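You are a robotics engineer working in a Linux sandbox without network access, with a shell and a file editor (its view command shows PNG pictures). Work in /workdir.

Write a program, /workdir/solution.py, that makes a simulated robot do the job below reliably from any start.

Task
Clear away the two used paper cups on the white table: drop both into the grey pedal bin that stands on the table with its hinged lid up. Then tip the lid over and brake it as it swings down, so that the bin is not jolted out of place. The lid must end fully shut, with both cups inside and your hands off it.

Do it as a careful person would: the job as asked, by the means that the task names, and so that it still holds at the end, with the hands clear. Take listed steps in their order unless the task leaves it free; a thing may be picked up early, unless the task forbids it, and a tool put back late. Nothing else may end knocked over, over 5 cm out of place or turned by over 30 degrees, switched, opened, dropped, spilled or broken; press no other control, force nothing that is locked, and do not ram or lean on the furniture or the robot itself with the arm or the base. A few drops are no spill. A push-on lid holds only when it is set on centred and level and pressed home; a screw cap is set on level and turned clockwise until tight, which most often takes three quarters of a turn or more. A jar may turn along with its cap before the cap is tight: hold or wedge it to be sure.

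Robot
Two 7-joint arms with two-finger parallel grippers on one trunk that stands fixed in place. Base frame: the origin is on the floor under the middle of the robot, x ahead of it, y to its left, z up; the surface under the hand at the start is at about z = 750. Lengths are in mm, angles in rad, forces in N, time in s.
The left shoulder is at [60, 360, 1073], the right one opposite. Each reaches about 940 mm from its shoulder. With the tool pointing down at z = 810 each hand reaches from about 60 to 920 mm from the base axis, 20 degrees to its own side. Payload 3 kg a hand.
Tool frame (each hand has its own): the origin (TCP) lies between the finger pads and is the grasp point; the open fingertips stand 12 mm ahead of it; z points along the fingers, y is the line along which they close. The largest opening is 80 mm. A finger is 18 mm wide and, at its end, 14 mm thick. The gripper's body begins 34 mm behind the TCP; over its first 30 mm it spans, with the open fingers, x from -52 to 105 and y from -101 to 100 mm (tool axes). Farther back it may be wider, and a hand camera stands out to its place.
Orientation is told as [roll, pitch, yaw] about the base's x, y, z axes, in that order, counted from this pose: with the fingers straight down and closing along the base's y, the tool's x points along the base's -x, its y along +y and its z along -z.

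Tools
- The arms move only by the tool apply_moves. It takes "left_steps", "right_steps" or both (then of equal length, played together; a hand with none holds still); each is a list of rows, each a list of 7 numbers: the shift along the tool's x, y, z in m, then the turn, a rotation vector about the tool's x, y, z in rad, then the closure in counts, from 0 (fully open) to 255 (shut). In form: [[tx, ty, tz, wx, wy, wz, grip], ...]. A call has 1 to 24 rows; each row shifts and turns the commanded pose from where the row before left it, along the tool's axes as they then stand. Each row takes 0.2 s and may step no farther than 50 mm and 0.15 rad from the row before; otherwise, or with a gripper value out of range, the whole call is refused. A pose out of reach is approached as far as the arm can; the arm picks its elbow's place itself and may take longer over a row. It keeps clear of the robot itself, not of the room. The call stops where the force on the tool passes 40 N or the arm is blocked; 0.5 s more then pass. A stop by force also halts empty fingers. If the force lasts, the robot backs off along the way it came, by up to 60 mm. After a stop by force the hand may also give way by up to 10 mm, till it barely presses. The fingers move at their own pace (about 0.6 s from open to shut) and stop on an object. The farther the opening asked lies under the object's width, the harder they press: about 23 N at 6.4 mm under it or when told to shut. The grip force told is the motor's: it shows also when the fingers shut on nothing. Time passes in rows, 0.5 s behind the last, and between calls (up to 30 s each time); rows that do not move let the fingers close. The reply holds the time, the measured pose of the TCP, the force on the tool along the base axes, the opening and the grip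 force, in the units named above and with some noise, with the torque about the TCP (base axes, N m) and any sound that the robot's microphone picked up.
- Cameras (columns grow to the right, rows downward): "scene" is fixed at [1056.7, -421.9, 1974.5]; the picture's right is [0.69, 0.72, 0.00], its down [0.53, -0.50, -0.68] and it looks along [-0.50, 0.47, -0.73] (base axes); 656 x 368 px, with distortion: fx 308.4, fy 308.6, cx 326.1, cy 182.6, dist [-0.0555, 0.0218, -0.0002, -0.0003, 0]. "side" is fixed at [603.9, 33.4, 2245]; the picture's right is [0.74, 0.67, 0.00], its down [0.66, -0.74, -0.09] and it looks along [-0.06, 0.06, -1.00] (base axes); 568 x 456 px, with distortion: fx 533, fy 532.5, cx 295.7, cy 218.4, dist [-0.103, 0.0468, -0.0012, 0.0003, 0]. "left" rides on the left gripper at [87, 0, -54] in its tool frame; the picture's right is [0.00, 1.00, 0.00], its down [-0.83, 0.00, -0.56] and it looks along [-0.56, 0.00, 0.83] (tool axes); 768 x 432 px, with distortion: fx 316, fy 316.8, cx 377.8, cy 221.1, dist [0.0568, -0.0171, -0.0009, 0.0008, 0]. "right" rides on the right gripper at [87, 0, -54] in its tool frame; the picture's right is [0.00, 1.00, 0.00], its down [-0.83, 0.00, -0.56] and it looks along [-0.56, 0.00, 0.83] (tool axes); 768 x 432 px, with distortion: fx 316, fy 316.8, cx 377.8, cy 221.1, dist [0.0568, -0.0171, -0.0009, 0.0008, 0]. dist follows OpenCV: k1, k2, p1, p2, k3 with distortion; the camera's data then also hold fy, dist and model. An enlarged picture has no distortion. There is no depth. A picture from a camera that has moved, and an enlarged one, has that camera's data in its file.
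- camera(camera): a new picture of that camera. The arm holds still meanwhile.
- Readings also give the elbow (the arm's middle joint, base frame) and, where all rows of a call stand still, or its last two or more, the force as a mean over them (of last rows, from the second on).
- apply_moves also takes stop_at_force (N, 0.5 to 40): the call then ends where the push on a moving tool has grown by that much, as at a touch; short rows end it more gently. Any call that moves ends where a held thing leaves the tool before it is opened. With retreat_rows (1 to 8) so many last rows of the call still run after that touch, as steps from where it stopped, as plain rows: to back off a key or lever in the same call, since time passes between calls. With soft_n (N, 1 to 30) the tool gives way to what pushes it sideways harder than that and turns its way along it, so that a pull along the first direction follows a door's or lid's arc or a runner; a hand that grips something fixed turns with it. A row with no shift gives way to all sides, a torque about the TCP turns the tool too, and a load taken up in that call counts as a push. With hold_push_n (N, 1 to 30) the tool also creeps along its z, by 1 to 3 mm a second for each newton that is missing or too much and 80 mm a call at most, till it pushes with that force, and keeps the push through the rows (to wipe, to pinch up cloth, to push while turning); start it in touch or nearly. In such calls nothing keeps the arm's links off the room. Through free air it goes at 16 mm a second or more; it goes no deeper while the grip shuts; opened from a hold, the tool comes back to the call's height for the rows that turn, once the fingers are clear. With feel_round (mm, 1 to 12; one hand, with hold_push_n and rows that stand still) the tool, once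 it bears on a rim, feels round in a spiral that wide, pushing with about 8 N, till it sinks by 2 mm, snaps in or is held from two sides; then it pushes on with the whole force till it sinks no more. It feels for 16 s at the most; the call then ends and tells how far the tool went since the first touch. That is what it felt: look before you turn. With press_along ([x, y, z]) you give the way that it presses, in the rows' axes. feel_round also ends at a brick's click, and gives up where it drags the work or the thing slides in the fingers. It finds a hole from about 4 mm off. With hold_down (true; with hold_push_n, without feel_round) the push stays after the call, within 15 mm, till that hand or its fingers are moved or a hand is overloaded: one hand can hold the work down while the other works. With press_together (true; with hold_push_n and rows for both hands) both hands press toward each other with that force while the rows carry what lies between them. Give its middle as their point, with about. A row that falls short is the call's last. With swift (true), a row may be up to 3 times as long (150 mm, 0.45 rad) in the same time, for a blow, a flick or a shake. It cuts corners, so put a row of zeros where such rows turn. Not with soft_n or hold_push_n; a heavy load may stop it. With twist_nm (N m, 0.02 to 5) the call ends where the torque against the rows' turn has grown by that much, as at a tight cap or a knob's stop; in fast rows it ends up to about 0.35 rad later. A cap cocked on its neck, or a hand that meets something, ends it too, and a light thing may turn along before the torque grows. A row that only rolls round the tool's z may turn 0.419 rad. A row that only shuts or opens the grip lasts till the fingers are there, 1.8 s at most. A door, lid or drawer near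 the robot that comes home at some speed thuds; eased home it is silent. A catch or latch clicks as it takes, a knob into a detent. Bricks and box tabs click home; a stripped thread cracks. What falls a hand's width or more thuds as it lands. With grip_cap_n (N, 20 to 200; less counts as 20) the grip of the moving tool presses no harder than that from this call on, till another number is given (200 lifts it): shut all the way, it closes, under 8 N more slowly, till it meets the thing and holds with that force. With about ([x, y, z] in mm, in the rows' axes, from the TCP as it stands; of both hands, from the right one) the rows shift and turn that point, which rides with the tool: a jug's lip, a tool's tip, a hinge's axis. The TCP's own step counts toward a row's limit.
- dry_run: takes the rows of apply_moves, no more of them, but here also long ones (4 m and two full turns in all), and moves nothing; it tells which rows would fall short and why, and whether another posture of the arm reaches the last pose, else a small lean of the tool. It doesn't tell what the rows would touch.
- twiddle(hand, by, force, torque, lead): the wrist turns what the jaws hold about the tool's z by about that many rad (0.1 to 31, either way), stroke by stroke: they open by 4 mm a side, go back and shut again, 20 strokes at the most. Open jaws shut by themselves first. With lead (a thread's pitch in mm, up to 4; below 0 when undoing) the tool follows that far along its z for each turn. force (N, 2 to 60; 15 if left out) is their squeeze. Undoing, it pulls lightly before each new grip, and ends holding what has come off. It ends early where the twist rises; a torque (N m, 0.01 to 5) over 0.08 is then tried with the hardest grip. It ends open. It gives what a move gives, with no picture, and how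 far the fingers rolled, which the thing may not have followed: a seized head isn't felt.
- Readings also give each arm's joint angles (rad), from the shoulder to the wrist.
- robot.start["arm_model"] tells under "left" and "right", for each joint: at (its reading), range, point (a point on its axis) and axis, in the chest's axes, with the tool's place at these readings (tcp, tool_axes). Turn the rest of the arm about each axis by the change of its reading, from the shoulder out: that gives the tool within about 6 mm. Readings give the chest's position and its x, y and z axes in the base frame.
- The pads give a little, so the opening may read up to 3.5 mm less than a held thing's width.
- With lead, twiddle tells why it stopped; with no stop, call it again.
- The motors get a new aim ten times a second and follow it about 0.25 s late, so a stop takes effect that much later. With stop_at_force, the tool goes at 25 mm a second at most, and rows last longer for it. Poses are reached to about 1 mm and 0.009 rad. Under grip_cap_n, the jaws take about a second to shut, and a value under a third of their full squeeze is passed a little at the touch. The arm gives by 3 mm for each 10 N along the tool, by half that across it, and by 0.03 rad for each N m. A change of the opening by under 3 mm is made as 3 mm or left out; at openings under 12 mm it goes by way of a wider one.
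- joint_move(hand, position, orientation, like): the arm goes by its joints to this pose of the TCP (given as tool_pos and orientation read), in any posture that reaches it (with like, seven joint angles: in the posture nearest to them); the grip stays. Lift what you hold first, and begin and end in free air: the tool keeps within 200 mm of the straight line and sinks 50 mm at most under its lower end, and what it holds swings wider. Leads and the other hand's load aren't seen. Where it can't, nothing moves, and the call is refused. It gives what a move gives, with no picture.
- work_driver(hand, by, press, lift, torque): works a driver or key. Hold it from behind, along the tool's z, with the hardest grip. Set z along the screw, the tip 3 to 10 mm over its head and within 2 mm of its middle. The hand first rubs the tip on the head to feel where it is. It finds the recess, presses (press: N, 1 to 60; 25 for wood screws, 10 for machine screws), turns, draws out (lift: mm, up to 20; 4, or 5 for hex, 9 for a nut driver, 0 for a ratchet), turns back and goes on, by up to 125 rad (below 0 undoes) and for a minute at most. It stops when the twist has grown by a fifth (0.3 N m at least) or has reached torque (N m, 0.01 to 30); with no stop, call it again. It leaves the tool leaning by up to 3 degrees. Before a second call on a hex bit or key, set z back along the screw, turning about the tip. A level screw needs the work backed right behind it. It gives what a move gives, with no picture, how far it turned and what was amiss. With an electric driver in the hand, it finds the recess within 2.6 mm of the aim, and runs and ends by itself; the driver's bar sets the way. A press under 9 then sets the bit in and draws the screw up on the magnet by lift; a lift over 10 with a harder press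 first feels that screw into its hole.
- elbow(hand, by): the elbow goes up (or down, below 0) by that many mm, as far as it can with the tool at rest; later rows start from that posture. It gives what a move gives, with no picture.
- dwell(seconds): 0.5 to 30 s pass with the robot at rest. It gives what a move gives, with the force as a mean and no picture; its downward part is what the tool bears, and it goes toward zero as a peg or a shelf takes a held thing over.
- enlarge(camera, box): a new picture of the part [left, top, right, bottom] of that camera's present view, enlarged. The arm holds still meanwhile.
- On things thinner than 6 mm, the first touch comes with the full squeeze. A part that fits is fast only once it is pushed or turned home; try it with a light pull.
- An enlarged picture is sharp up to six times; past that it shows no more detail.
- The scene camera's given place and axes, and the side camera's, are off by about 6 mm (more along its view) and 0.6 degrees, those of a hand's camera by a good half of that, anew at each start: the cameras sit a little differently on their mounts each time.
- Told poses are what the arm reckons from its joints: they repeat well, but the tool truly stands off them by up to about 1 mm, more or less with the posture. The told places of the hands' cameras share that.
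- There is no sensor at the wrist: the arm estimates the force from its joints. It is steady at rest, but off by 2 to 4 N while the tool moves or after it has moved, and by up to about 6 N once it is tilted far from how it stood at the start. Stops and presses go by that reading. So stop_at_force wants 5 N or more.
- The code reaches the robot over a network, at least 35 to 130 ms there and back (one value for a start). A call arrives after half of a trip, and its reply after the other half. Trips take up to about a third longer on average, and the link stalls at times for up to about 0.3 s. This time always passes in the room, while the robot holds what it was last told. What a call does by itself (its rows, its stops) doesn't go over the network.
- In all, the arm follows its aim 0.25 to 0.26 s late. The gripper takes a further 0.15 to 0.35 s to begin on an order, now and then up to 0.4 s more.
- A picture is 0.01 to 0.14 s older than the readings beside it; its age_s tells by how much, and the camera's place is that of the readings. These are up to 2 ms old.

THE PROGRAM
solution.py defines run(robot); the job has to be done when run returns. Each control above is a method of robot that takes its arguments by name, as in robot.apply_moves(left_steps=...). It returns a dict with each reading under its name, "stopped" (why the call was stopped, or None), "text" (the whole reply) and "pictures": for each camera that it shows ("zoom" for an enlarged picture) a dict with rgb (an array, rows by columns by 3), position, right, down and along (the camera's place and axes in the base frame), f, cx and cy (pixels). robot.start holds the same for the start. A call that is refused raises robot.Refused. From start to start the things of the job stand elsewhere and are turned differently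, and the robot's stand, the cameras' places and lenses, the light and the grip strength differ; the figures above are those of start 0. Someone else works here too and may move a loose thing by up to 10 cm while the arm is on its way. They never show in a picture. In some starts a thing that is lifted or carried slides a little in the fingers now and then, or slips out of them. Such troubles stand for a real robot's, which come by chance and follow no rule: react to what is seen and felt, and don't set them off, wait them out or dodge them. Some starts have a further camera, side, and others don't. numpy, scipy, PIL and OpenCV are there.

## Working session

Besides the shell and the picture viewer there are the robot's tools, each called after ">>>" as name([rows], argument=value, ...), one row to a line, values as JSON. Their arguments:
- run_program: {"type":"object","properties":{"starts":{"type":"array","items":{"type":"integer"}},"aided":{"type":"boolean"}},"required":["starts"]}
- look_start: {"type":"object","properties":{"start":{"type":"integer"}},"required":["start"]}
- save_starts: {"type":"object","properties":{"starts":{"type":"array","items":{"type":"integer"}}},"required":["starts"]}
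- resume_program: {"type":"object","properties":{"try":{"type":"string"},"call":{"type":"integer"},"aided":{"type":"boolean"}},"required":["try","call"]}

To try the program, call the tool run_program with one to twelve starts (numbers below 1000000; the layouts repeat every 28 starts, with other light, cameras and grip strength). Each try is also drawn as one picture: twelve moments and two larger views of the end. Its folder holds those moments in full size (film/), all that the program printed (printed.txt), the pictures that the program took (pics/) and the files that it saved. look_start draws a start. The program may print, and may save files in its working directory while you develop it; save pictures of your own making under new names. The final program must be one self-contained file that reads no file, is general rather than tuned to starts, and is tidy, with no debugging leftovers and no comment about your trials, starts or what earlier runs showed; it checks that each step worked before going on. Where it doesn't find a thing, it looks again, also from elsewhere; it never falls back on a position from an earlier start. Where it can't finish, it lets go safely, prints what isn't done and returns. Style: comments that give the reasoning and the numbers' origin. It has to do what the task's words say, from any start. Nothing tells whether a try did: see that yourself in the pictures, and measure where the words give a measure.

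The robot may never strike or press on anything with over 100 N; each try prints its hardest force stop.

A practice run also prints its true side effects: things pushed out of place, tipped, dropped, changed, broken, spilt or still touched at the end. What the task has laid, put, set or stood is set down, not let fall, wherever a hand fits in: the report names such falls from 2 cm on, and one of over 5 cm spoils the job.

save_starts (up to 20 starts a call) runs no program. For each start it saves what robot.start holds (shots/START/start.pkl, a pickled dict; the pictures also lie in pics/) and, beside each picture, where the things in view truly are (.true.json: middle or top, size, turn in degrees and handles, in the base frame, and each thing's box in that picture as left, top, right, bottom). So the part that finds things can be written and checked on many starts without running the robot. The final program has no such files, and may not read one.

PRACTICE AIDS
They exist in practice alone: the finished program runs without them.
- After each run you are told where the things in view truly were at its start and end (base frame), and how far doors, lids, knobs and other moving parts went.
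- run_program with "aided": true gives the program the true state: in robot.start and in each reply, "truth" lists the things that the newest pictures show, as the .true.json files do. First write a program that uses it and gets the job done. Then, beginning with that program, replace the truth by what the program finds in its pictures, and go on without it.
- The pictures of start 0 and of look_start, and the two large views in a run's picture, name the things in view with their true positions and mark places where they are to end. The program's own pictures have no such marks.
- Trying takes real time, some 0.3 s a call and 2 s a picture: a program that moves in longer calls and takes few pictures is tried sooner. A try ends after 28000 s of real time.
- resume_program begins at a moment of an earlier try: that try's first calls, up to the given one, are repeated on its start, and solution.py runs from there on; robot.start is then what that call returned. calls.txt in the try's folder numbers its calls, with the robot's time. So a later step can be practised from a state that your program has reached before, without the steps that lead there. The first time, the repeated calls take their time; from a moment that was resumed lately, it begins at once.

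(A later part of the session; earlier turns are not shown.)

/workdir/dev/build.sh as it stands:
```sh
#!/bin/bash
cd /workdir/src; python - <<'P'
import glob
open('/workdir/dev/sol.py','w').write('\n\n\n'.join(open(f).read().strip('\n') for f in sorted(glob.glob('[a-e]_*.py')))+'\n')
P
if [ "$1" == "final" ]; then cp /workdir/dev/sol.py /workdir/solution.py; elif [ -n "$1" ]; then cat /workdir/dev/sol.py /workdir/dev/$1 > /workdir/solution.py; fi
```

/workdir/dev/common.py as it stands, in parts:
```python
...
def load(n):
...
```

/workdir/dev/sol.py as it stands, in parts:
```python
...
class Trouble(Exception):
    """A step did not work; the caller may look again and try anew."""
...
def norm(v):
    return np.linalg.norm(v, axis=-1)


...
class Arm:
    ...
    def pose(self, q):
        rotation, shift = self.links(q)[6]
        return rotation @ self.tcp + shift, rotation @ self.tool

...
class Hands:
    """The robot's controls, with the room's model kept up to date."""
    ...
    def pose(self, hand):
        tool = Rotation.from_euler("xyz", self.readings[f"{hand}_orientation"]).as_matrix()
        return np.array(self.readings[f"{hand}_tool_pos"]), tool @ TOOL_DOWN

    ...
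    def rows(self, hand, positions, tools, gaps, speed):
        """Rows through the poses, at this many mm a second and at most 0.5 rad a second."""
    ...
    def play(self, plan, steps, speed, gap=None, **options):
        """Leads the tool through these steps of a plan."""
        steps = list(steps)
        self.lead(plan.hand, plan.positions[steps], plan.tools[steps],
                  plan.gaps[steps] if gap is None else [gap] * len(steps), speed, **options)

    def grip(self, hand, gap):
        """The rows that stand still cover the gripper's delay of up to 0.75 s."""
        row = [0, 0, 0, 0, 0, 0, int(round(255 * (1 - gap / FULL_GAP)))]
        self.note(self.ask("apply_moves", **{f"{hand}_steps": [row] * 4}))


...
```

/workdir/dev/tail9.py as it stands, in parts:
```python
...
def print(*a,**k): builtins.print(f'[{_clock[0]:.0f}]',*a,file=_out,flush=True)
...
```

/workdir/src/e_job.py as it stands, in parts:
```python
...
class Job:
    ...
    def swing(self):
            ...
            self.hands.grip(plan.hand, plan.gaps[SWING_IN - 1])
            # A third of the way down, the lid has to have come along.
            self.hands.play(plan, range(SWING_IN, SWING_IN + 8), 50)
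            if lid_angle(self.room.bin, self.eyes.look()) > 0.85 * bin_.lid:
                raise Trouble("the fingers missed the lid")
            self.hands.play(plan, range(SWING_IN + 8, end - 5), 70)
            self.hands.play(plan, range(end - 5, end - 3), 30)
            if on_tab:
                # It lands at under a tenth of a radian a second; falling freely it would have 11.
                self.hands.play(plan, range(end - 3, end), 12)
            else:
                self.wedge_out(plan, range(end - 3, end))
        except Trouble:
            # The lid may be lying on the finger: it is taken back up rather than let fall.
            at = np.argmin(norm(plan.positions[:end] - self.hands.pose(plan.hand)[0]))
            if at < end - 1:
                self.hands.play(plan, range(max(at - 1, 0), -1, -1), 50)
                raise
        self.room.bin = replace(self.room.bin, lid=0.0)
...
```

```bash
cd /workdir && tail -12 runs/029_start1037/out.txt | cut -c1-160; python - <<'E'
import pickle,numpy as np
from scipy.spatial.transform import Rotation
s,log=pickle.load(open('/workdir/runs/029_start1037/log.pkl','rb'))
L=None
for n,k,r in log[-22:-8]:
    for t in r.get('truth') or []:
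        if 'lid' in t['name']: L=t
    if n!='apply_moves': continue
    h='left' if 'left_steps' in k else 'right'
    T=Rotation.from_euler('xyz',r[h+'_orientation']).as_matrix()@np.diag([-1.,1,-1]); p=np.array(r[h+'_tool_pos']); g=r[h+'_finger_gap']
    f=np.array([-L['axis'][1],L['axis'][0],0]); f/=np.linalg.norm(f); sd=np.cross([0,0,1],f); a=np.radians(L['now']); o=np.cos(a)*f+[0,0,np.sin(a)]; nn=np.cross(o,sd)
    tips=[p+12*T[:,2]+s*g/2*T[:,1]-L['pivot'] for s in (-1,1)]; d=min(tips,key=lambda d:d@nn)
    print(r['clock'],h,len(k[h+'_steps']),'lid',L['now'],np.round([d@o,d@sd,d@nn],1),g,'lean %.0f slant %.0f'%(np.degrees(np.arcsin(-T[:,2]@nn)),np.degrees(np.arctan2(-T[:,2]@sd,-T[:,2]@o))),r[h+'_wrist_force'],r.get('heard'))
E
```

```text
[118] bin True err front 2.2 side 2.7 head 0.2
[118] survey 0 [] 6s
[118] lid 94 true 94.0
[118]   fresh q0.83 d3.1 h-0.1
[118] bin True err front 2.2 side 2.7 head 0.2
[140]   at right [ 706. -112. 1387.] cost 3.8 lean 53 0s
[140]   fresh q0.84 d3.1 h0.3
[140] bin True err front 0.3 side 1.4 head 0.3
[152] lid 62 true 61.2
[176] lid 0 true -0.0
[176]   fresh q0.75 d5.3 h-0.7
[176] end 202s real, 45 cpu
144.6 right 10 lid 94.0 [221.6   7.7 -18.9] 79.9 lean -42 slant -41 [-0.6, 1.7, 2.7] None
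146.5 right 4 lid 94.0 [228.    2.4  -9.7] 55.1 lean -42 slant -41 [-0.6, 1.8, 2.9] None
151.6 right 16 lid 61.2 [244.2 -11.2  -2.6] 36.2 lean -24 slant -40 [-1.4, 0.6, 2.8] None
158.4 right 22 lid 17.2 [258.5 -21.1   1.4] 24.6 lean -0 slant -40 [-1.9, 3.0, 0.7] None
160.6 right 8 lid 9.4 [258.4 -23.1   1.2] 24.6 lean 0 slant -40 [-1.6, 1.3, 2.3] None
166.0 right 24 lid -0.0 [258.9 -23.1  -9.4] 24.3 lean -2 slant -40 [-3.1, 2.6, 2.2] None
168.1 right 7 lid -0.0 [295.6 -53.  -10.9] 24.3 lean -2 slant -40 [-1.2, 0.5, 2.2] None
```

```bash
cd /workdir && cat > solution.py <<'E'
import pickle
def run(robot):
    s=robot.start
    print({k:s[k] for k in s if k in('clock','heard','stopped','right_tool_pos','right_orientation','right_finger_gap','right_wrist_force','left_tool_pos')})
    print([t['now'] for t in s.get('truth',[]) if 'lid' in t['name']])
E
```

```text
(no output)
```

>>> resume_program(try="028_start1037", call=88, aided=true)

```text
start 1037: the program ran to its end; ended at 169 s after 0 calls; force stops 0; side effects: none; picture: runs/030_start1037/film.png
truly, at the start (base frame, mm): paper cup middle [273.0, -124.0, 793.0], turned -8.0 degrees; bin top [605.0, -164.0, 774.0], turned -87.0 degrees; paper cup middle [364.0, 200.0, 793.0], turned -79.0 degrees; pedal bin lid middle [753.0, -156.0, 1224.0], turned to 94.0 degrees (shut 0.0, open 94.0)
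truly, at the end (base frame, mm): paper cup middle [585.0, -130.0, 817.0], turned 51.0 degrees; bin top [605.0, -164.0, 774.0], turned -87.0 degrees; paper cup middle [575.0, -218.0, 805.0], turned -27.0 degrees; pedal bin lid middle [604.0, -164.0, 1113.0], turned to -0.0 degrees (shut 0.0, open 94.0); pedal bin middle [605.0, -164.0, 922.0], turned -87.0 degrees; pedal middle [455.0, -172.0, 789.0], turned to -0.0 degrees (shut 0.0, open 6.0); funnel middle [577.0, -370.0, 856.0], turned -90.0 degrees; glass jar middle [577.0, -374.0, 806.0], turned -95.0 degrees
truly, parts that move: pedal bin lid turns from 0 (shut) to 94 (open) degrees: 94 at the start, -0 to 94 on the way, -0 at the end; pedal turns from 0 (shut) to 6 (open) degrees: -0 at the start, -0 to -0 on the way, -0 at the end
{'stopped': None, 'clock': 168.8, 'left_tool_pos': [267.8, 402.1, 1538.7], 'right_tool_pos': [460.6, -140.0, 1101.7], 'right_orientation': [-1.597, -0.021, 0.929], 'right_wrist_force': [-0.9, -0.1, 3.1], 'right_finger_gap': 25.4, 'heard': 'thud'}
[-0.0]
```

>>> resume_program(try="028_start1037", call=87, aided=true)

```text
start 1037: the program ran to its end; ended at 163 s after 0 calls; force stops 0; side effects: bin lid is still touched; picture: runs/031_start1037/film.png
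truly, at the start (base frame, mm): paper cup middle [273.0, -124.0, 793.0], turned -8.0 degrees; bin top [605.0, -164.0, 774.0], turned -87.0 degrees; paper cup middle [364.0, 200.0, 793.0], turned -79.0 degrees; pedal bin lid middle [753.0, -156.0, 1224.0], turned to 94.0 degrees (shut 0.0, open 94.0)
truly, at the end (base frame, mm): paper cup middle [585.0, -130.0, 817.0], turned 51.0 degrees; bin top [605.0, -164.0, 774.0], turned -87.0 degrees; paper cup middle [575.0, -218.0, 805.0], turned -27.0 degrees; pedal bin lid middle [608.0, -164.0, 1133.0], turned to 9.3 degrees (shut 0.0, open 94.0); pedal bin middle [605.0, -164.0, 922.0], turned -87.0 degrees; pedal middle [455.0, -172.0, 789.0], turned to -0.0 degrees (shut 0.0, open 6.0); funnel middle [577.0, -370.0, 856.0], turned -90.0 degrees; glass jar middle [577.0, -374.0, 806.0], turned -95.0 degrees
truly, parts that move: pedal bin lid turns from 0 (shut) to 94 (open) degrees: 94 at the start, 9.2 to 94 on the way, 9.3 at the end; pedal turns from 0 (shut) to 6 (open) degrees: -0 at the start, -0 to -0 on the way, -0 at the end
{'stopped': None, 'clock': 163.3, 'left_tool_pos': [267.7, 402.0, 1538.8], 'right_tool_pos': [466.8, -139.5, 1156.1], 'right_orientation': [-1.445, 0.11, 0.934], 'right_wrist_force': [-1.7, 2.1, 1.3], 'right_finger_gap': 25.7}
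[9.2]
```

```bash
cd /workdir && cat > solution.py <<'E'
import numpy as np
from scipy.spatial.transform import Rotation
def run(robot):
    r=robot.start
    def go(r,dz,speed,dx=0):
        T=Rotation.from_euler('xyz',r['right_orientation']).as_matrix()@np.diag([-1.,1,-1])
        n=min(24,max(1,int(round(abs(dz)/speed/0.2))))
        return robot.apply_moves(right_steps=[[*(T.T@[dx/n/1000,0,dz/n/1000]).tolist(),0,0,0,175]]*n)
    r=go(r,1118-r['right_tool_pos'][2],20,461-r['right_tool_pos'][0])
    out=[]
    for speed in (3,6,9,12,12,12,16,20,30,45,70,12,12,12,6,6,6,20,20):
        r=go(r,1118-r['right_tool_pos'][2],20,461-r['right_tool_pos'][0])
        a=[t['now'] for t in r['truth'] if 'lid' in t['name']]
        r=go(r,-14 if speed<10 else -18,speed)
        out.append((speed,a,r.get('heard')))
    print(out)
E
```

```text
(no output)
```

>>> resume_program(try="028_start1037", call=87, aided=true)

```text
start 1037: the program ran to its end; ended at 236 s after 39 calls; force stops 0; side effects: none; picture: runs/032_start1037/film.png
truly, at the start (base frame, mm): paper cup middle [273.0, -124.0, 793.0], turned -8.0 degrees; bin top [605.0, -164.0, 774.0], turned -87.0 degrees; paper cup middle [364.0, 200.0, 793.0], turned -79.0 degrees; pedal bin lid middle [753.0, -156.0, 1224.0], turned to 94.0 degrees (shut 0.0, open 94.0)
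truly, at the end (base frame, mm): pedal bin lid middle [604.0, -164.0, 1113.0], turned to -0.0 degrees (shut 0.0, open 94.0); pedal bin middle [605.0, -164.0, 922.0], turned -87.0 degrees; pedal middle [455.0, -172.0, 789.0], turned to -0.0 degrees (shut 0.0, open 6.0); funnel middle [577.0, -370.0, 856.0], turned -90.0 degrees; glass jar middle [577.0, -374.0, 806.0], turned -95.0 degrees
truly, parts that move: pedal bin lid turns from 0 (shut) to 94 (open) degrees: 94 at the start, -0 to 94 on the way, -0 at the end; pedal turns from 0 (shut) to 6 (open) degrees: -0 at the start, -0 to -0 on the way, -0 at the end
[(3, [1.1], None), (6, [1.1], None), (9, [1.0], None), (12, [1.0], None), (12, [0.9], None), (12, [1.0], None), (16, [1.1], None), (20, [0.9], None), (30, [1.1], None), (45, [1.0], None), (70, [0.9], None), (12, [1.1], None), (12, [0.9], None), (12, [0.9], None), (6, [0.8], None), (6, [1.0], None), (6, [0.9], None), (20, [1.0], None), (20, [0.8], None)]
```

```bash
cd /workdir && cat > solution.py <<'E'
import numpy as np
from scipy.spatial.transform import Rotation
def run(robot):
    r=robot.start
    def go(r,dz,speed,dx=0):
        T=Rotation.from_euler('xyz',r['right_orientation']).as_matrix()@np.diag([-1.,1,-1])
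        n=max(1,int(round(abs(dz)/speed/0.2))); rows=[[*(T.T@[dx/n/1000,0,dz/n/1000]).tolist(),0,0,0,175]]*n; h=[]
        while rows:
            r=robot.apply_moves(right_steps=rows[-24:] if len(rows)<=24 else rows[:len(rows)-24][:24]); rows=rows[:-24] if len(rows)<=24 else rows[len(rows[:len(rows)-24][:24]):]; h.append(r.get('heard'))
        return dict(r,heard=[x for x in h if x])
    out=[]
    for speed in (6,9,12,12,12,16,20,30,45,70,120,200,12,12,12,12,12,6,6,6,20,20,30,30):
        r=go(r,1150-r['right_tool_pos'][2],30,463-r['right_tool_pos'][0])
        a=[t['now'] for t in r['truth'] if 'lid' in t['name']]
        r=go(r,-48,speed,-2)
        out.append((speed,*a,*r['heard']))
    print(out)
E
```

```text
(no output)
```

>>> resume_program(try="028_start1037", call=87, aided=true)

```text
start 1037: the program ran to its end; ended at 322 s after 53 calls; force stops 0; side effects: none; picture: runs/033_start1037/film.png
truly, at the start (base frame, mm): paper cup middle [273.0, -124.0, 793.0], turned -8.0 degrees; bin top [605.0, -164.0, 774.0], turned -87.0 degrees; paper cup middle [364.0, 200.0, 793.0], turned -79.0 degrees; pedal bin lid middle [753.0, -156.0, 1224.0], turned to 94.0 degrees (shut 0.0, open 94.0)
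truly, at the end (base frame, mm): pedal bin lid middle [604.0, -164.0, 1113.0], turned to -0.0 degrees (shut 0.0, open 94.0); pedal bin middle [605.0, -164.0, 922.0], turned -87.0 degrees; pedal middle [455.0, -172.0, 789.0], turned to -0.0 degrees (shut 0.0, open 6.0); funnel middle [577.0, -370.0, 856.0], turned -90.0 degrees; glass jar middle [577.0, -374.0, 806.0], turned -95.0 degrees
truly, parts that move: pedal bin lid turns from 0 (shut) to 94 (open) degrees: 94 at the start, -0 to 94 on the way, -0 at the end; pedal turns from 0 (shut) to 6 (open) degrees: -0 at the start, -0 to -0 on the way, -0 at the end
[(6, 7.9), (9, 7.8), (12, 7.8), (12, 8.0), (12, 7.7), (16, 7.8), (20, 7.7), (30, 7.9, 'thud'), (45, 7.9, 'thud'), (70, 7.7, 'thud'), (120, 7.5, 'thud'), (200, 7.8, 'thud'), (12, 7.8), (12, 7.9), (12, 7.9), (12, 7.9), (12, 7.7), (6, 7.7), (6, 7.7), (6, 7.7), (20, 7.7), (20, 7.7, 'thud'), (30, 7.8, 'thud'), (30, 7.6, 'thud')]
```

```bash
cd /workdir && python - <<'E'
def sub(p,*pairs):
    s=open(p).read()
    for a,b in pairs:
        assert s.count(a)==1,(p,a,s.count(a))
        s=s.replace(a,b)
    open(p,'w').write(s)
sub('src/e_job.py',
('''                # It lands at under a tenth of a radian a second; falling freely it would have 11.
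                self.hands.play(plan, range(end - 3, end), 12)
''','''                # It lands at 0.03 rad a second; falling freely, such a disc would have 11.
                self.hands.play(plan, range(end - 3, end), 7)
'''))
E
dev/build.sh final; sed -n '/^\[123\]/,/^\[220\]/p' runs/024_start24/out.txt | cut -c1-140; cat dev/replay.py
```

```text
[123]   fresh q0.79 d3.1 h-0.0
[123] bin True err front -0.5 side -0.7 head 0.2
[123] survey 1 ['upr(332,376) s0.89 e4'] 8s
[123] choose upr(332,376) s0.89 e4 right  cost 3.5 lean 7 9s
[150]   at right [355. 336. 922.] cost 3.5 lean 7 0s
[150]   fit 1 upr(337,378) s0.85 e2
[153]   fit 1 upr(337,378) s0.73 e2
[189] Setback: the arm has no clear way there.
[206]   at right [ 658.   86. 1207.] cost 2.9 lean 15 5s
[206]   fresh q0.80 d2.4 h-0.2
[206] bin True err front -0.3 side -1.0 head 0.1
[211]     apply_moves thud None [[267.4, 402.0, 1538.6], [658.0, 85.3, 1161.4]]
[220]   fresh q0.79 d3.2 h0.0
import pickle,numpy as np,glob
from sol import *
class Fake:
    def __init__(s,start): s.start=start; s.Refused=Exception
def looks(path):
    """yields (job, views, truth lid angle, true bin) for each run of camera calls"""
    s,L=pickle.load(open(path,'rb')); job=Job(Fake(s)); V=[]; T={}
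    def tr(r):
        for t in r.get('truth') or []:
            if 'lid' in t['name']: T['lid']=t
            if t['name']=='bin': T['bin']=t
        if r.get('truth'): T['cups']=[t for t in r['truth'] if t['name']=='paper cup']
    tr(s)
    for name,k,r in L+[('end',{}, {})]:
        if name=='camera':
            v=job.eyes.view(k['camera'],r['pictures'][k['camera']]); v.rgb=r['pictures'][k['camera']]['rgb']; V.append(v); tr(r)
            if len(V)==len(s['pictures']): yield job,V,T; V=[]
        elif name!='enlarge':
            if V: yield job,V,T
            V=[]
            if name!='end': job.hands.note(r); tr(r)

def state(path,upto=None):
    """job after its last (or given) full look, with the survey redone offline"""
    allv=[]
    for k,(job,V,T) in enumerate(looks(path)):
        if len(V)>1:
            job.eyes.follow_bin(V); last=V
            if job.eyes.table is None: job.eyes.table=find_table(V+job.first_views,job.room.bin)
        if k==upto: break
    room=job.room; room.cups=[c for c in find_cups(last,room.bin,job.eyes.table) if c.score>0.65]
    room.clutter=map_clutter(last,room.bin,room.cups,job.eyes.table)
    return job,last,T
```

>>> run_program(starts=[1045,1046,1047,1048,1049,1050,1051,1052,1053,1054,1055,1056])

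```text
start 1045: the program ran to its end; ended at 193 s after 105 calls; force stops 0; side effects: none; picture: runs/034_start1045/film.png
truly, at the start (base frame, mm): paper cup middle [446.0, -180.0, 793.0], turned 11.0 degrees; bin top [798.0, -42.0, 774.0], turned 10.0 degrees; paper cup middle [452.0, 165.0, 793.0], turned -99.0 degrees; pedal bin lid middle [772.0, 104.0, 1224.0], turned to 94.0 degrees (shut 0.0, open 94.0)
truly, at the end (base frame, mm): pedal bin lid middle [798.0, -43.0, 1113.0], turned to -0.0 degrees (shut 0.0, open 94.0)
truly, parts that move: pedal bin lid turns from 0 (shut) to 94 (open) degrees: 94 at the start, -0 to 94 on the way, -0 at the end; pedal turns from 0 (shut) to 6 (open) degrees: -0 at the start, -0 to -0 on the way, -0 at the end

start 1046: the program ran to its end; ended at 216 s after 108 calls; force stops 0; side effects: none; picture: runs/034_start1046/film.png
truly, at the start (base frame, mm): paper cup middle [835.0, -152.0, 793.0], turned 159.0 degrees; paper cup middle [867.0, -580.0, 793.0], turned -74.0 degrees; pedal bin lid middle [468.0, -622.0, 1224.0], turned to 94.0 degrees (shut 0.0, open 94.0)
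truly, at the end (base frame, mm): pedal bin lid middle [320.0, -602.0, 1113.0], turned to -0.0 degrees (shut 0.0, open 94.0)
truly, parts that move: pedal bin lid turns from 0 (shut) to 94 (open) degrees: 94 at the start, -0 to 94 on the way, -0 at the end; pedal turns from 0 (shut) to 6 (open) degrees: -0 at the start, -0 to -0 on the way, -0 at the end

start 1047: the program ran to its end; ended at 181 s after 98 calls; force stops 0; side effects: none; picture: runs/034_start1047/film.png
truly, at the start (base frame, mm): paper cup middle [678.0, -218.0, 793.0], turned -157.0 degrees; bin top [545.0, 49.0, 774.0], turned -24.0 degrees; paper cup middle [291.0, 31.0, 793.0], turned 15.0 degrees; pedal bin lid middle [606.0, 184.0, 1224.0], turned to 94.0 degrees (shut 0.0, open 94.0)
truly, at the end (base frame, mm): pedal bin lid middle [545.0, 48.0, 1113.0], turned to -0.0 degrees (shut 0.0, open 94.0)
truly, parts that move: pedal bin lid turns from 0 (shut) to 94 (open) degrees: 94 at the start, -0 to 94 on the way, -0 at the end; pedal turns from 0 (shut) to 6 (open) degrees: -0 at the start, -0 to -0 on the way, -0 at the end

start 1048: the program ran to its end; ended at 270 s after 123 calls; force stops 0; side effects: none; picture: runs/034_start1048/film.png
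truly, at the start (base frame, mm): paper cup middle [431.0, -18.0, 793.0], turned -140.0 degrees; bin top [643.0, 348.0, 774.0], turned 68.0 degrees; paper cup middle [360.0, 297.0, 793.0], turned 13.0 degrees; pedal bin lid middle [506.0, 403.0, 1224.0], turned to 94.0 degrees (shut 0.0, open 94.0)
truly, at the end (base frame, mm): pedal bin lid middle [644.0, 348.0, 1113.0], turned to -0.0 degrees (shut 0.0, open 94.0)
truly, parts that move: pedal bin lid turns from 0 (shut) to 94 (open) degrees: 94 at the start, -0 to 94 on the way, -0 at the end; pedal turns from 0 (shut) to 6 (open) degrees: -0 at the start, -0 to -0 on the way, -0 at the end
Setback: the cup is no longer as it was seen.

start 1049: the program ran to its end; ended at 185 s after 98 calls; force stops 0; side effects: none; picture: runs/034_start1049/film.png
truly, at the start (base frame, mm): paper cup middle [444.0, -226.0, 793.0], turned -108.0 degrees; bin top [861.0, 12.0, 774.0], turned 8.0 degrees; paper cup middle [597.0, -17.0, 793.0], turned 14.0 degrees; pedal bin lid middle [839.0, 158.0, 1224.0], turned to 94.0 degrees (shut 0.0, open 94.0)
truly, at the end (base frame, mm): pedal bin lid middle [861.0, 12.0, 1113.0], turned to -0.0 degrees (shut 0.0, open 94.0)
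truly, parts that move: pedal bin lid turns from 0 (shut) to 94 (open) degrees: 94 at the start, -0 to 94 on the way, -0 at the end; pedal turns from 0 (shut) to 6 (open) degrees: -0 at the start, -0 to -0 on the way, -0 at the end

start 1050: the program ran to its end; ended at 192 s after 103 calls; force stops 0; side effects: none; picture: runs/034_start1050/film.png
truly, at the start (base frame, mm): paper cup middle [518.0, 73.0, 793.0], turned -44.0 degrees; bin top [795.0, 129.0, 774.0], turned 0.0 degrees; paper cup middle [350.0, 299.0, 793.0], turned -25.0 degrees; pedal bin lid middle [796.0, 277.0, 1224.0], turned to 94.0 degrees (shut 0.0, open 94.0)
truly, at the end (base frame, mm): pedal bin lid middle [795.0, 128.0, 1113.0], turned to -0.0 degrees (shut 0.0, open 94.0)
truly, parts that move: pedal bin lid turns from 0 (shut) to 94 (open) degrees: 94 at the start, -0 to 94 on the way, -0 at the end; pedal turns from 0 (shut) to 6 (open) degrees: -0 at the start, -0 to -0 on the way, -0 at the end

start 1051: the program ran to its end; ended at 210 s after 111 calls; force stops 0; side effects: none; picture: runs/034_start1051/film.png
truly, at the start (base frame, mm): paper cup middle [911.0, -233.0, 793.0], turned -173.0 degrees; paper cup middle [662.0, -59.0, 793.0], turned -7.0 degrees; pedal bin lid middle [753.0, -58.0, 1224.0], turned to 94.0 degrees (shut 0.0, open 94.0)
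truly, at the end (base frame, mm): pedal bin lid middle [844.0, 60.0, 1113.0], turned to -0.0 degrees (shut 0.0, open 94.0)
truly, parts that move: pedal bin lid turns from 0 (shut) to 94 (open) degrees: 94 at the start, -0 to 94 on the way, -0 at the end; pedal turns from 0 (shut) to 6 (open) degrees: -0 at the start, -0 to -0 on the way, -0 at the end

start 1052: the program ran to its end; ended at 185 s after 101 calls; force stops 0; side effects: none; picture: runs/034_start1052/film.png
truly, at the start (base frame, mm): paper cup middle [986.0, 339.0, 793.0], turned 46.0 degrees; bin top [698.0, -56.0, 774.0], turned -97.0 degrees; paper cup middle [809.0, -292.0, 793.0], turned 91.0 degrees; pedal bin lid middle [845.0, -73.0, 1224.0], turned to 94.0 degrees (shut 0.0, open 94.0)
truly, at the end (base frame, mm): pedal bin lid middle [697.0, -56.0, 1113.0], turned to -0.0 degrees (shut 0.0, open 94.0)
truly, parts that move: pedal bin lid turns from 0 (shut) to 94 (open) degrees: 94 at the start, -0 to 94 on the way, -0 at the end; pedal turns from 0 (shut) to 6 (open) degrees: -0 at the start, -0 to -0 on the way, -0 at the end

start 1053: the program ran to its end; ended at 219 s after 121 calls; force stops 0; side effects: none; picture: runs/034_start1053/film.png
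truly, at the start (base frame, mm): paper cup middle [667.0, -1023.0, 793.0], turned 157.0 degrees; paper cup middle [504.0, -722.0, 793.0], turned -28.0 degrees; pedal bin lid middle [849.0, -640.0, 1224.0], turned to 94.0 degrees (shut 0.0, open 94.0)
truly, at the end (base frame, mm): pedal bin lid middle [919.0, -508.0, 1113.0], turned to -0.0 degrees (shut 0.0, open 94.0)
truly, parts that move: pedal bin lid turns from 0 (shut) to 94 (open) degrees: 94 at the start, -0 to 94 on the way, -0 at the end; pedal turns from 0 (shut) to 6 (open) degrees: -0 at the start, -0 to -0 on the way, -0 at the end
Setback: the cup is no longer as it was seen.

start 1054: the program ran to its end; ended at 232 s after 126 calls; force stops 0; side effects: none; picture: runs/034_start1054/film.png
truly, at the start (base frame, mm): paper cup middle [415.0, -429.0, 793.0], turned 29.0 degrees; bin top [845.0, -25.0, 774.0], turned -167.0 degrees; paper cup middle [293.0, 87.0, 793.0], turned -79.0 degrees; pedal bin lid middle [878.0, -169.0, 1224.0], turned to 94.0 degrees (shut 0.0, open 94.0)
truly, at the end (base frame, mm): pedal bin lid middle [845.0, -24.0, 1113.0], turned to -0.0 degrees (shut 0.0, open 94.0)
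truly, parts that move: pedal bin lid turns from 0 (shut) to 94 (open) degrees: 94 at the start, -0 to 94 on the way, -0 at the end; pedal turns from 0 (shut) to 6 (open) degrees: -0 at the start, -0 to -0 on the way, -0 at the end
Setback: the cup is no longer as it was seen.

start 1055: the program ran to its end; ended at 229 s after 127 calls; force stops 0; side effects: none; picture: runs/034_start1055/film.png
truly, at the start (base frame, mm): paper cup middle [353.0, -211.0, 793.0], turned 53.0 degrees; bin top [677.0, -58.0, 774.0], turned 175.0 degrees; paper cup middle [405.0, 175.0, 793.0], turned -22.0 degrees; pedal bin lid middle [664.0, -205.0, 1224.0], turned to 94.0 degrees (shut 0.0, open 94.0)
truly, at the end (base frame, mm): pedal bin lid middle [677.0, -57.0, 1113.0], turned to -0.0 degrees (shut 0.0, open 94.0)
truly, parts that move: pedal bin lid turns from 0 (shut) to 94 (open) degrees: 94 at the start, -0 to 94 on the way, -0 at the end; pedal turns from 0 (shut) to 6 (open) degrees: -0 at the start, -0 to -0 on the way, -0 at the end
Setback: the cup is no longer as it was seen.

start 1056: the program ran to its end; ended at 207 s after 106 calls; force stops 0; side effects: none; picture: runs/034_start1056/film.png
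truly, at the start (base frame, mm): paper cup middle [411.0, -265.0, 793.0], turned -20.0 degrees; bin top [782.0, -76.0, 774.0], turned 145.0 degrees; paper cup middle [301.0, 213.0, 793.0], turned -81.0 degrees; pedal bin lid middle [697.0, -197.0, 1224.0], turned to 94.0 degrees (shut 0.0, open 94.0)
truly, at the end (base frame, mm): pedal bin lid middle [783.0, -75.0, 1113.0], turned to -0.0 degrees (shut 0.0, open 94.0)
truly, parts that move: pedal bin lid turns from 0 (shut) to 94 (open) degrees: 94 at the start, -0 to 94 on the way, -0 at the end; pedal turns from 0 (shut) to 6 (open) degrees: -0 at the start, -0 to -0 on the way, -0 at the end
```

```bash
cd /workdir && python - <<'E'
import glob,pickle,numpy as np
tot=0
for f in sorted(glob.glob('runs/*/log.pkl')):
    try: s,L=pickle.load(open(f,'rb'))
    except Exception: continue
    if not isinstance(L,list): continue
    tot+=1
    t0=None
    for i,(n,k,r) in enumerate(L):
        if n=='apply_moves':
            h='left' if 'left_steps' in k else 'right'
            if k[h+'_steps'][0]==[0,0,0,0,0,0,255] and r[h+'_finger_gap']>1.2 : t0=r['clock']; p0=r[h+'_tool_pos']
        if r.get('stopped') and 'left the' in r['stopped']:
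            h=k.get('hand') or ('left' if 'left_steps' in k else 'right')
            nxt=[ [(round(t['centre'][0]),round(t['centre'][1]),round(t['centre'][2])) for t in rr['truth'] if t['name']=='paper cup'] for nn,kk,rr in L[i:] if nn=='camera' and kk['camera']=='scene' and rr.get('truth')][:1]
            print(f.split('/')[1],n,'after %.1fs'%(r['clock']-t0),np.round(p0),np.round(r[h+'_tool_pos']),nxt)
print(tot)
E
```

```text
013_start7 apply_moves after 2.3s [ 384. -390.  818.] [ 408. -406.  923.] [[(377, -404, 793), (813, -66, 805)]]
013_start7 apply_moves after 2.2s [ 410. -409.  813.] [ 418. -412.  899.] [[(381, -403, 793), (813, -66, 805)]]
013_start7 apply_moves after 2.2s [ 412. -418.  814.] [ 420. -424.  902.] [[(389, -404, 793), (813, -66, 805)]]
016_start22 joint_move after 6.4s [312. 100. 814.] [ 528.   57. 1245.] [[(614, -271, 793), (441, 48, 781)]]
016_start22 apply_moves after 2.7s [441.  46. 785.] [437.  69. 892.] [[(614, -271, 793), (522, 57, 780)]]
016_start26 apply_moves after 2.1s [420.  16. 814.] [413.  24. 899.] [[(438, -5, 793), (273, 201, 793)]]
017_start14 apply_moves after 2.6s [501. 111. 814.] [507.  99. 921.] [[(495, 118, 793), (350, 299, 793)]]
017_start49 joint_move after 5.7s [496. 533. 814.] [536. 654. 985.] [[(441, 193, 793), (594, 625, 781)]]
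024_start105 apply_moves after 2.6s [500. 524. 814.] [513. 531. 922.] [[(441, 193, 793), (491, 529, 793)]]
65
```

```bash
cd /workdir && python - <<'E'
s=open('/workdir/dev/tail5.py').read()
open('/workdir/dev/tail10.py','w').write(s+'''
import random
_done=[0]; _tr=Hands.travel
def _travel(self,hand,way):
    if self.room.loads[hand] is None or _done[0]: return _tr(self,hand,way)
    _done[0]=1; pts=[self.room.joints[hand]]+list(way); L=np.r_[0,np.cumsum(norm(np.diff(pts,axis=0)))]
    u=random.uniform(0.1,0.85)*L[-1]; k=np.searchsorted(L,u); q=pts[k-1]+(pts[k]-pts[k-1])*(u-L[k-1])/(L[k]-L[k-1])
    _tr(self,hand,list(way[:k-1])+[q]); print('forced slip at',self.pose(hand)[0].round()); self.grip(hand,60); raise Trouble('forced')
Hands.travel=_travel
''')
E
dev/build.sh tail10.py
```

```text
(no output)
```

>>> run_program(starts=[2016,2017,2018,2020,2021,2022,2023,2024,2025,2026,2027,2028], aided=true)

```text
start 2016: the program ran to its end; ended at 307 s after 159 calls; force stops 0; side effects: none; picture: runs/035_start2016/film.png
truly, at the start (base frame, mm): paper cup middle [394.0, -148.0, 793.0], turned -152.0 degrees; bin top [790.0, 147.0, 774.0], turned 34.0 degrees; paper cup middle [487.0, 112.0, 793.0], turned 24.0 degrees; pedal bin lid middle [708.0, 270.0, 1224.0], turned to 94.0 degrees (shut 0.0, open 94.0)
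truly, at the end (base frame, mm): paper cup middle [806.0, 130.0, 817.0], turned 153.0 degrees; bin top [790.0, 147.0, 774.0], turned 34.0 degrees; paper cup middle [755.0, -66.0, 781.0], turned 56.0 degrees; pedal bin lid middle [708.0, 270.0, 1224.0], turned to 94.0 degrees (shut 0.0, open 94.0)
truly, parts that move: pedal bin lid turns from 0 (shut) to 94 (open) degrees: 94 at the start, 94 to 94 on the way, 94 at the end; pedal turns from 0 (shut) to 6 (open) degrees: -0 at the start, -0 to -0 on the way, -0 at the end; kitchen scale tare button slides from 0 (shut) to 2 (open) mm: -0 at the start, -0 to -0 on the way, -0 at the end

start 2017: the program ran to its end; ended at 351 s after 189 calls; force stops 0; side effects: none; picture: runs/035_start2017/film.png
truly, at the start (base frame, mm): paper cup middle [273.0, -124.0, 793.0], turned -8.0 degrees; paper cup middle [364.0, 200.0, 793.0], turned -79.0 degrees; pedal bin lid middle [753.0, -156.0, 1224.0], turned to 94.0 degrees (shut 0.0, open 94.0)
truly, at the end (base frame, mm): paper cup middle [576.0, 179.0, 781.0], turned -81.0 degrees; pedal bin lid middle [604.0, -164.0, 1113.0], turned to -0.0 degrees (shut 0.0, open 94.0)
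truly, parts that move: pedal bin lid turns from 0 (shut) to 94 (open) degrees: 94 at the start, -0 to 94 on the way, -0 at the end; pedal turns from 0 (shut) to 6 (open) degrees: -0 at the start, -0 to -0 on the way, -0 at the end

start 2018: the program ran to its end; ended at 234 s after 130 calls; force stops 0; side effects: none; picture: runs/035_start2018/film.png
truly, at the start (base frame, mm): paper cup middle [395.0, -226.0, 793.0], turned 72.0 degrees; bin top [624.0, -6.0, 774.0], turned 171.0 degrees; paper cup middle [357.0, 191.0, 793.0], turned 42.0 degrees; pedal bin lid middle [600.0, -152.0, 1224.0], turned to 94.0 degrees (shut 0.0, open 94.0)
truly, at the end (base frame, mm): pedal bin lid middle [624.0, -5.0, 1113.0], turned to -0.0 degrees (shut 0.0, open 94.0)
truly, parts that move: pedal bin lid turns from 0 (shut) to 94 (open) degrees: 94 at the start, -0 to 94 on the way, -0 at the end; pedal turns from 0 (shut) to 6 (open) degrees: -0 at the start, -0 to -0 on the way, -0 at the end

start 2020: the program ran to its end; ended at 332 s after 165 calls; force stops 0; side effects: none; picture: runs/035_start2020/film.png
truly, at the start (base frame, mm): paper cup middle [307.0, -86.0, 793.0], turned -24.0 degrees; bin top [716.0, 3.0, 774.0], turned -117.0 degrees; paper cup middle [316.0, 43.0, 793.0], turned 47.0 degrees; pedal bin lid middle [848.0, -63.0, 1224.0], turned to 94.0 degrees (shut 0.0, open 94.0)
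truly, at the end (base frame, mm): pedal bin lid middle [715.0, 3.0, 1113.0], turned to -0.0 degrees (shut 0.0, open 94.0)
truly, parts that move: pedal bin lid turns from 0 (shut) to 94 (open) degrees: 94 at the start, -0 to 94 on the way, -0 at the end; pedal turns from 0 (shut) to 6 (open) degrees: -0 at the start, -0 to -0 on the way, -0 at the end

start 2021: the program ran to its end; ended at 287 s after 144 calls; force stops 0; side effects: none; picture: runs/035_start2021/film.png
truly, at the start (base frame, mm): paper cup middle [418.0, -166.0, 793.0], turned 160.0 degrees; bin top [570.0, 117.0, 774.0], turned 8.0 degrees; paper cup middle [253.0, 253.0, 793.0], turned 97.0 degrees; pedal bin lid middle [549.0, 263.0, 1224.0], turned to 94.0 degrees (shut 0.0, open 94.0)
truly, at the end (base frame, mm): pedal bin lid middle [570.0, 116.0, 1113.0], turned to -0.0 degrees (shut 0.0, open 94.0)
truly, parts that move: pedal bin lid turns from 0 (shut) to 94 (open) degrees: 94 at the start, -0 to 94 on the way, -0 at the end; pedal turns from 0 (shut) to 6 (open) degrees: -0 at the start, -0 to -0 on the way, -0 at the end

start 2022: the program ran to its end; ended at 348 s after 150 calls; force stops 0; side effects: none; picture: runs/035_start2022/film.png
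truly, at the start (base frame, mm): paper cup middle [438.0, -117.0, 793.0], turned -170.0 degrees; bin top [726.0, 57.0, 774.0], turned 37.0 degrees; paper cup middle [324.0, 166.0, 793.0], turned 41.0 degrees; pedal bin lid middle [638.0, 176.0, 1224.0], turned to 94.0 degrees (shut 0.0, open 94.0)
truly, at the end (base frame, mm): paper cup middle [783.0, 89.0, 804.0], turned 139.0 degrees; pedal bin lid middle [727.0, 56.0, 1113.0], turned to -0.0 degrees (shut 0.0, open 94.0)
truly, parts that move: pedal bin lid turns from 0 (shut) to 94 (open) degrees: 94 at the start, -0 to 94 on the way, -0 at the end; pedal turns from 0 (shut) to 6 (open) degrees: -0 at the start, -0 to -0 on the way, -0 at the end

start 2023: the program ran to its end; ended at 164 s after 85 calls; force stops 0; side effects: green bowl was pushed out of place; picture: runs/035_start2023/film.png
truly, at the start (base frame, mm): paper cup middle [308.0, -424.0, 793.0], turned -175.0 degrees; paper cup middle [318.0, 198.0, 793.0], turned 65.0 degrees; pedal bin lid middle [911.0, -187.0, 1224.0], turned to 94.0 degrees (shut 0.0, open 94.0)
truly, at the end (base frame, mm): paper cup middle [805.0, -124.0, 817.0], turned 98.0 degrees; paper cup middle [536.0, 172.0, 781.0], turned -11.0 degrees; pedal bin lid middle [911.0, -187.0, 1224.0], turned to 94.0 degrees (shut 0.0, open 94.0)
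truly, parts that move: pedal bin lid turns from 0 (shut) to 94 (open) degrees: 94 at the start, 94 to 94 on the way, 94 at the end; pedal turns from 0 (shut) to 6 (open) degrees: -0 at the start, -0 to -0 on the way, -0 at the end

start 2024: the program ran to its end; ended at 259 s after 148 calls; force stops 0; side effects: paper cup is still touched; picture: runs/035_start2024/film.png
truly, at the start (base frame, mm): paper cup middle [383.0, -436.0, 793.0], turned 139.0 degrees; bin top [750.0, 2.0, 774.0], turned -126.0 degrees; paper cup middle [287.0, 151.0, 793.0], turned -82.0 degrees; pedal bin lid middle [870.0, -85.0, 1224.0], turned to 94.0 degrees (shut 0.0, open 94.0)
truly, at the end (base frame, mm): paper cup middle [811.0, -24.0, 805.0], turned 65.0 degrees; bin top [750.0, 2.0, 774.0], turned -126.0 degrees; paper cup middle [190.0, 197.0, 724.0], turned -30.0 degrees; pedal bin lid middle [870.0, -85.0, 1224.0], turned to 94.0 degrees (shut 0.0, open 94.0)
truly, parts that move: pedal bin lid turns from 0 (shut) to 94 (open) degrees: 94 at the start, 94 to 94 on the way, 94 at the end; pedal turns from 0 (shut) to 6 (open) degrees: -0 at the start, -0 to -0 on the way, -0 at the end; kitchen scale tare button slides from 0 (shut) to 2 (open) mm: -0 at the start, -0 to -0 on the way, -0 at the end

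start 2025: the program ran to its end; ended at 174 s after 91 calls; force stops 0; side effects: none; picture: runs/035_start2025/film.png
truly, at the start (base frame, mm): paper cup middle [446.0, -180.0, 793.0], turned 11.0 degrees; bin top [798.0, -42.0, 774.0], turned 10.0 degrees; paper cup middle [452.0, 165.0, 793.0], turned -99.0 degrees; pedal bin lid middle [772.0, 103.0, 1224.0], turned to 94.0 degrees (shut 0.0, open 94.0)
truly, at the end (base frame, mm): paper cup middle [669.0, -251.0, 781.0], turned 61.0 degrees; bin top [798.0, -42.0, 774.0], turned 10.0 degrees; paper cup middle [857.0, -62.0, 805.0], turned -101.0 degrees; pedal bin lid middle [772.0, 103.0, 1224.0], turned to 94.0 degrees (shut 0.0, open 94.0)
truly, parts that move: pedal bin lid turns from 0 (shut) to 94 (open) degrees: 94 at the start, 94 to 94 on the way, 94 at the end; pedal turns from 0 (shut) to 6 (open) degrees: -0 at the start, -0 to -0 on the way, -0 at the end; kitchen scale tare button slides from 0 (shut) to 2 (open) mm: -0 at the start, -0 to -0 on the way, -0 at the end

start 2026: the program ran to its end; ended at 363 s after 192 calls; force stops 0; side effects: none; picture: runs/035_start2026/film.png
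truly, at the start (base frame, mm): paper cup middle [835.0, -152.0, 793.0], turned 159.0 degrees; paper cup middle [867.0, -580.0, 793.0], turned -74.0 degrees; pedal bin lid middle [468.0, -622.0, 1224.0], turned to 94.0 degrees (shut 0.0, open 94.0)
truly, at the end (base frame, mm): pedal bin lid middle [320.0, -602.0, 1113.0], turned to -0.0 degrees (shut 0.0, open 94.0)
truly, parts that move: pedal bin lid turns from 0 (shut) to 94 (open) degrees: 94 at the start, -0 to 94 on the way, -0 at the end; pedal turns from 0 (shut) to 6 (open) degrees: -0 at the start, -0 to -0 on the way, -0 at the end

start 2027: the program ran to its end; ended at 266 s after 147 calls; force stops 0; side effects: none; picture: runs/035_start2027/film.png
truly, at the start (base frame, mm): paper cup middle [678.0, -218.0, 793.0], turned -157.0 degrees; bin top [545.0, 49.0, 774.0], turned -24.0 degrees; paper cup middle [291.0, 31.0, 793.0], turned 15.0 degrees; pedal bin lid middle [606.0, 184.0, 1224.0], turned to 94.0 degrees (shut 0.0, open 94.0)
truly, at the end (base frame, mm): paper cup middle [580.0, -1.0, 805.0], turned 11.0 degrees; pedal bin lid middle [545.0, 48.0, 1113.0], turned to -0.0 degrees (shut 0.0, open 94.0)
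truly, parts that move: pedal bin lid turns from 0 (shut) to 94 (open) degrees: 94 at the start, -0 to 94 on the way, -0 at the end; pedal turns from 0 (shut) to 6 (open) degrees: -0 at the start, -0 to -0 on the way, -0 at the end

start 2028: the program ran to its end; ended at 366 s after 149 calls; force stops 0; side effects: none; picture: runs/035_start2028/film.png
truly, at the start (base frame, mm): paper cup middle [431.0, -18.0, 793.0], turned -140.0 degrees; bin top [643.0, 348.0, 774.0], turned 68.0 degrees; paper cup middle [360.0, 297.0, 793.0], turned 13.0 degrees; pedal bin lid middle [506.0, 403.0, 1224.0], turned to 94.0 degrees (shut 0.0, open 94.0)
truly, at the end (base frame, mm): paper cup middle [644.0, 413.0, 804.0], turned -7.0 degrees; paper cup middle [644.0, 274.0, 804.0], turned 81.0 degrees; pedal bin lid middle [644.0, 348.0, 1113.0], turned to -0.0 degrees (shut 0.0, open 94.0)
truly, parts that move: pedal bin lid turns from 0 (shut) to 94 (open) degrees: 94 at the start, -0 to 94 on the way, -0 at the end; pedal turns from 0 (shut) to 6 (open) degrees: -0 at the start, -0 to -0 on the way, -0 at the end
```

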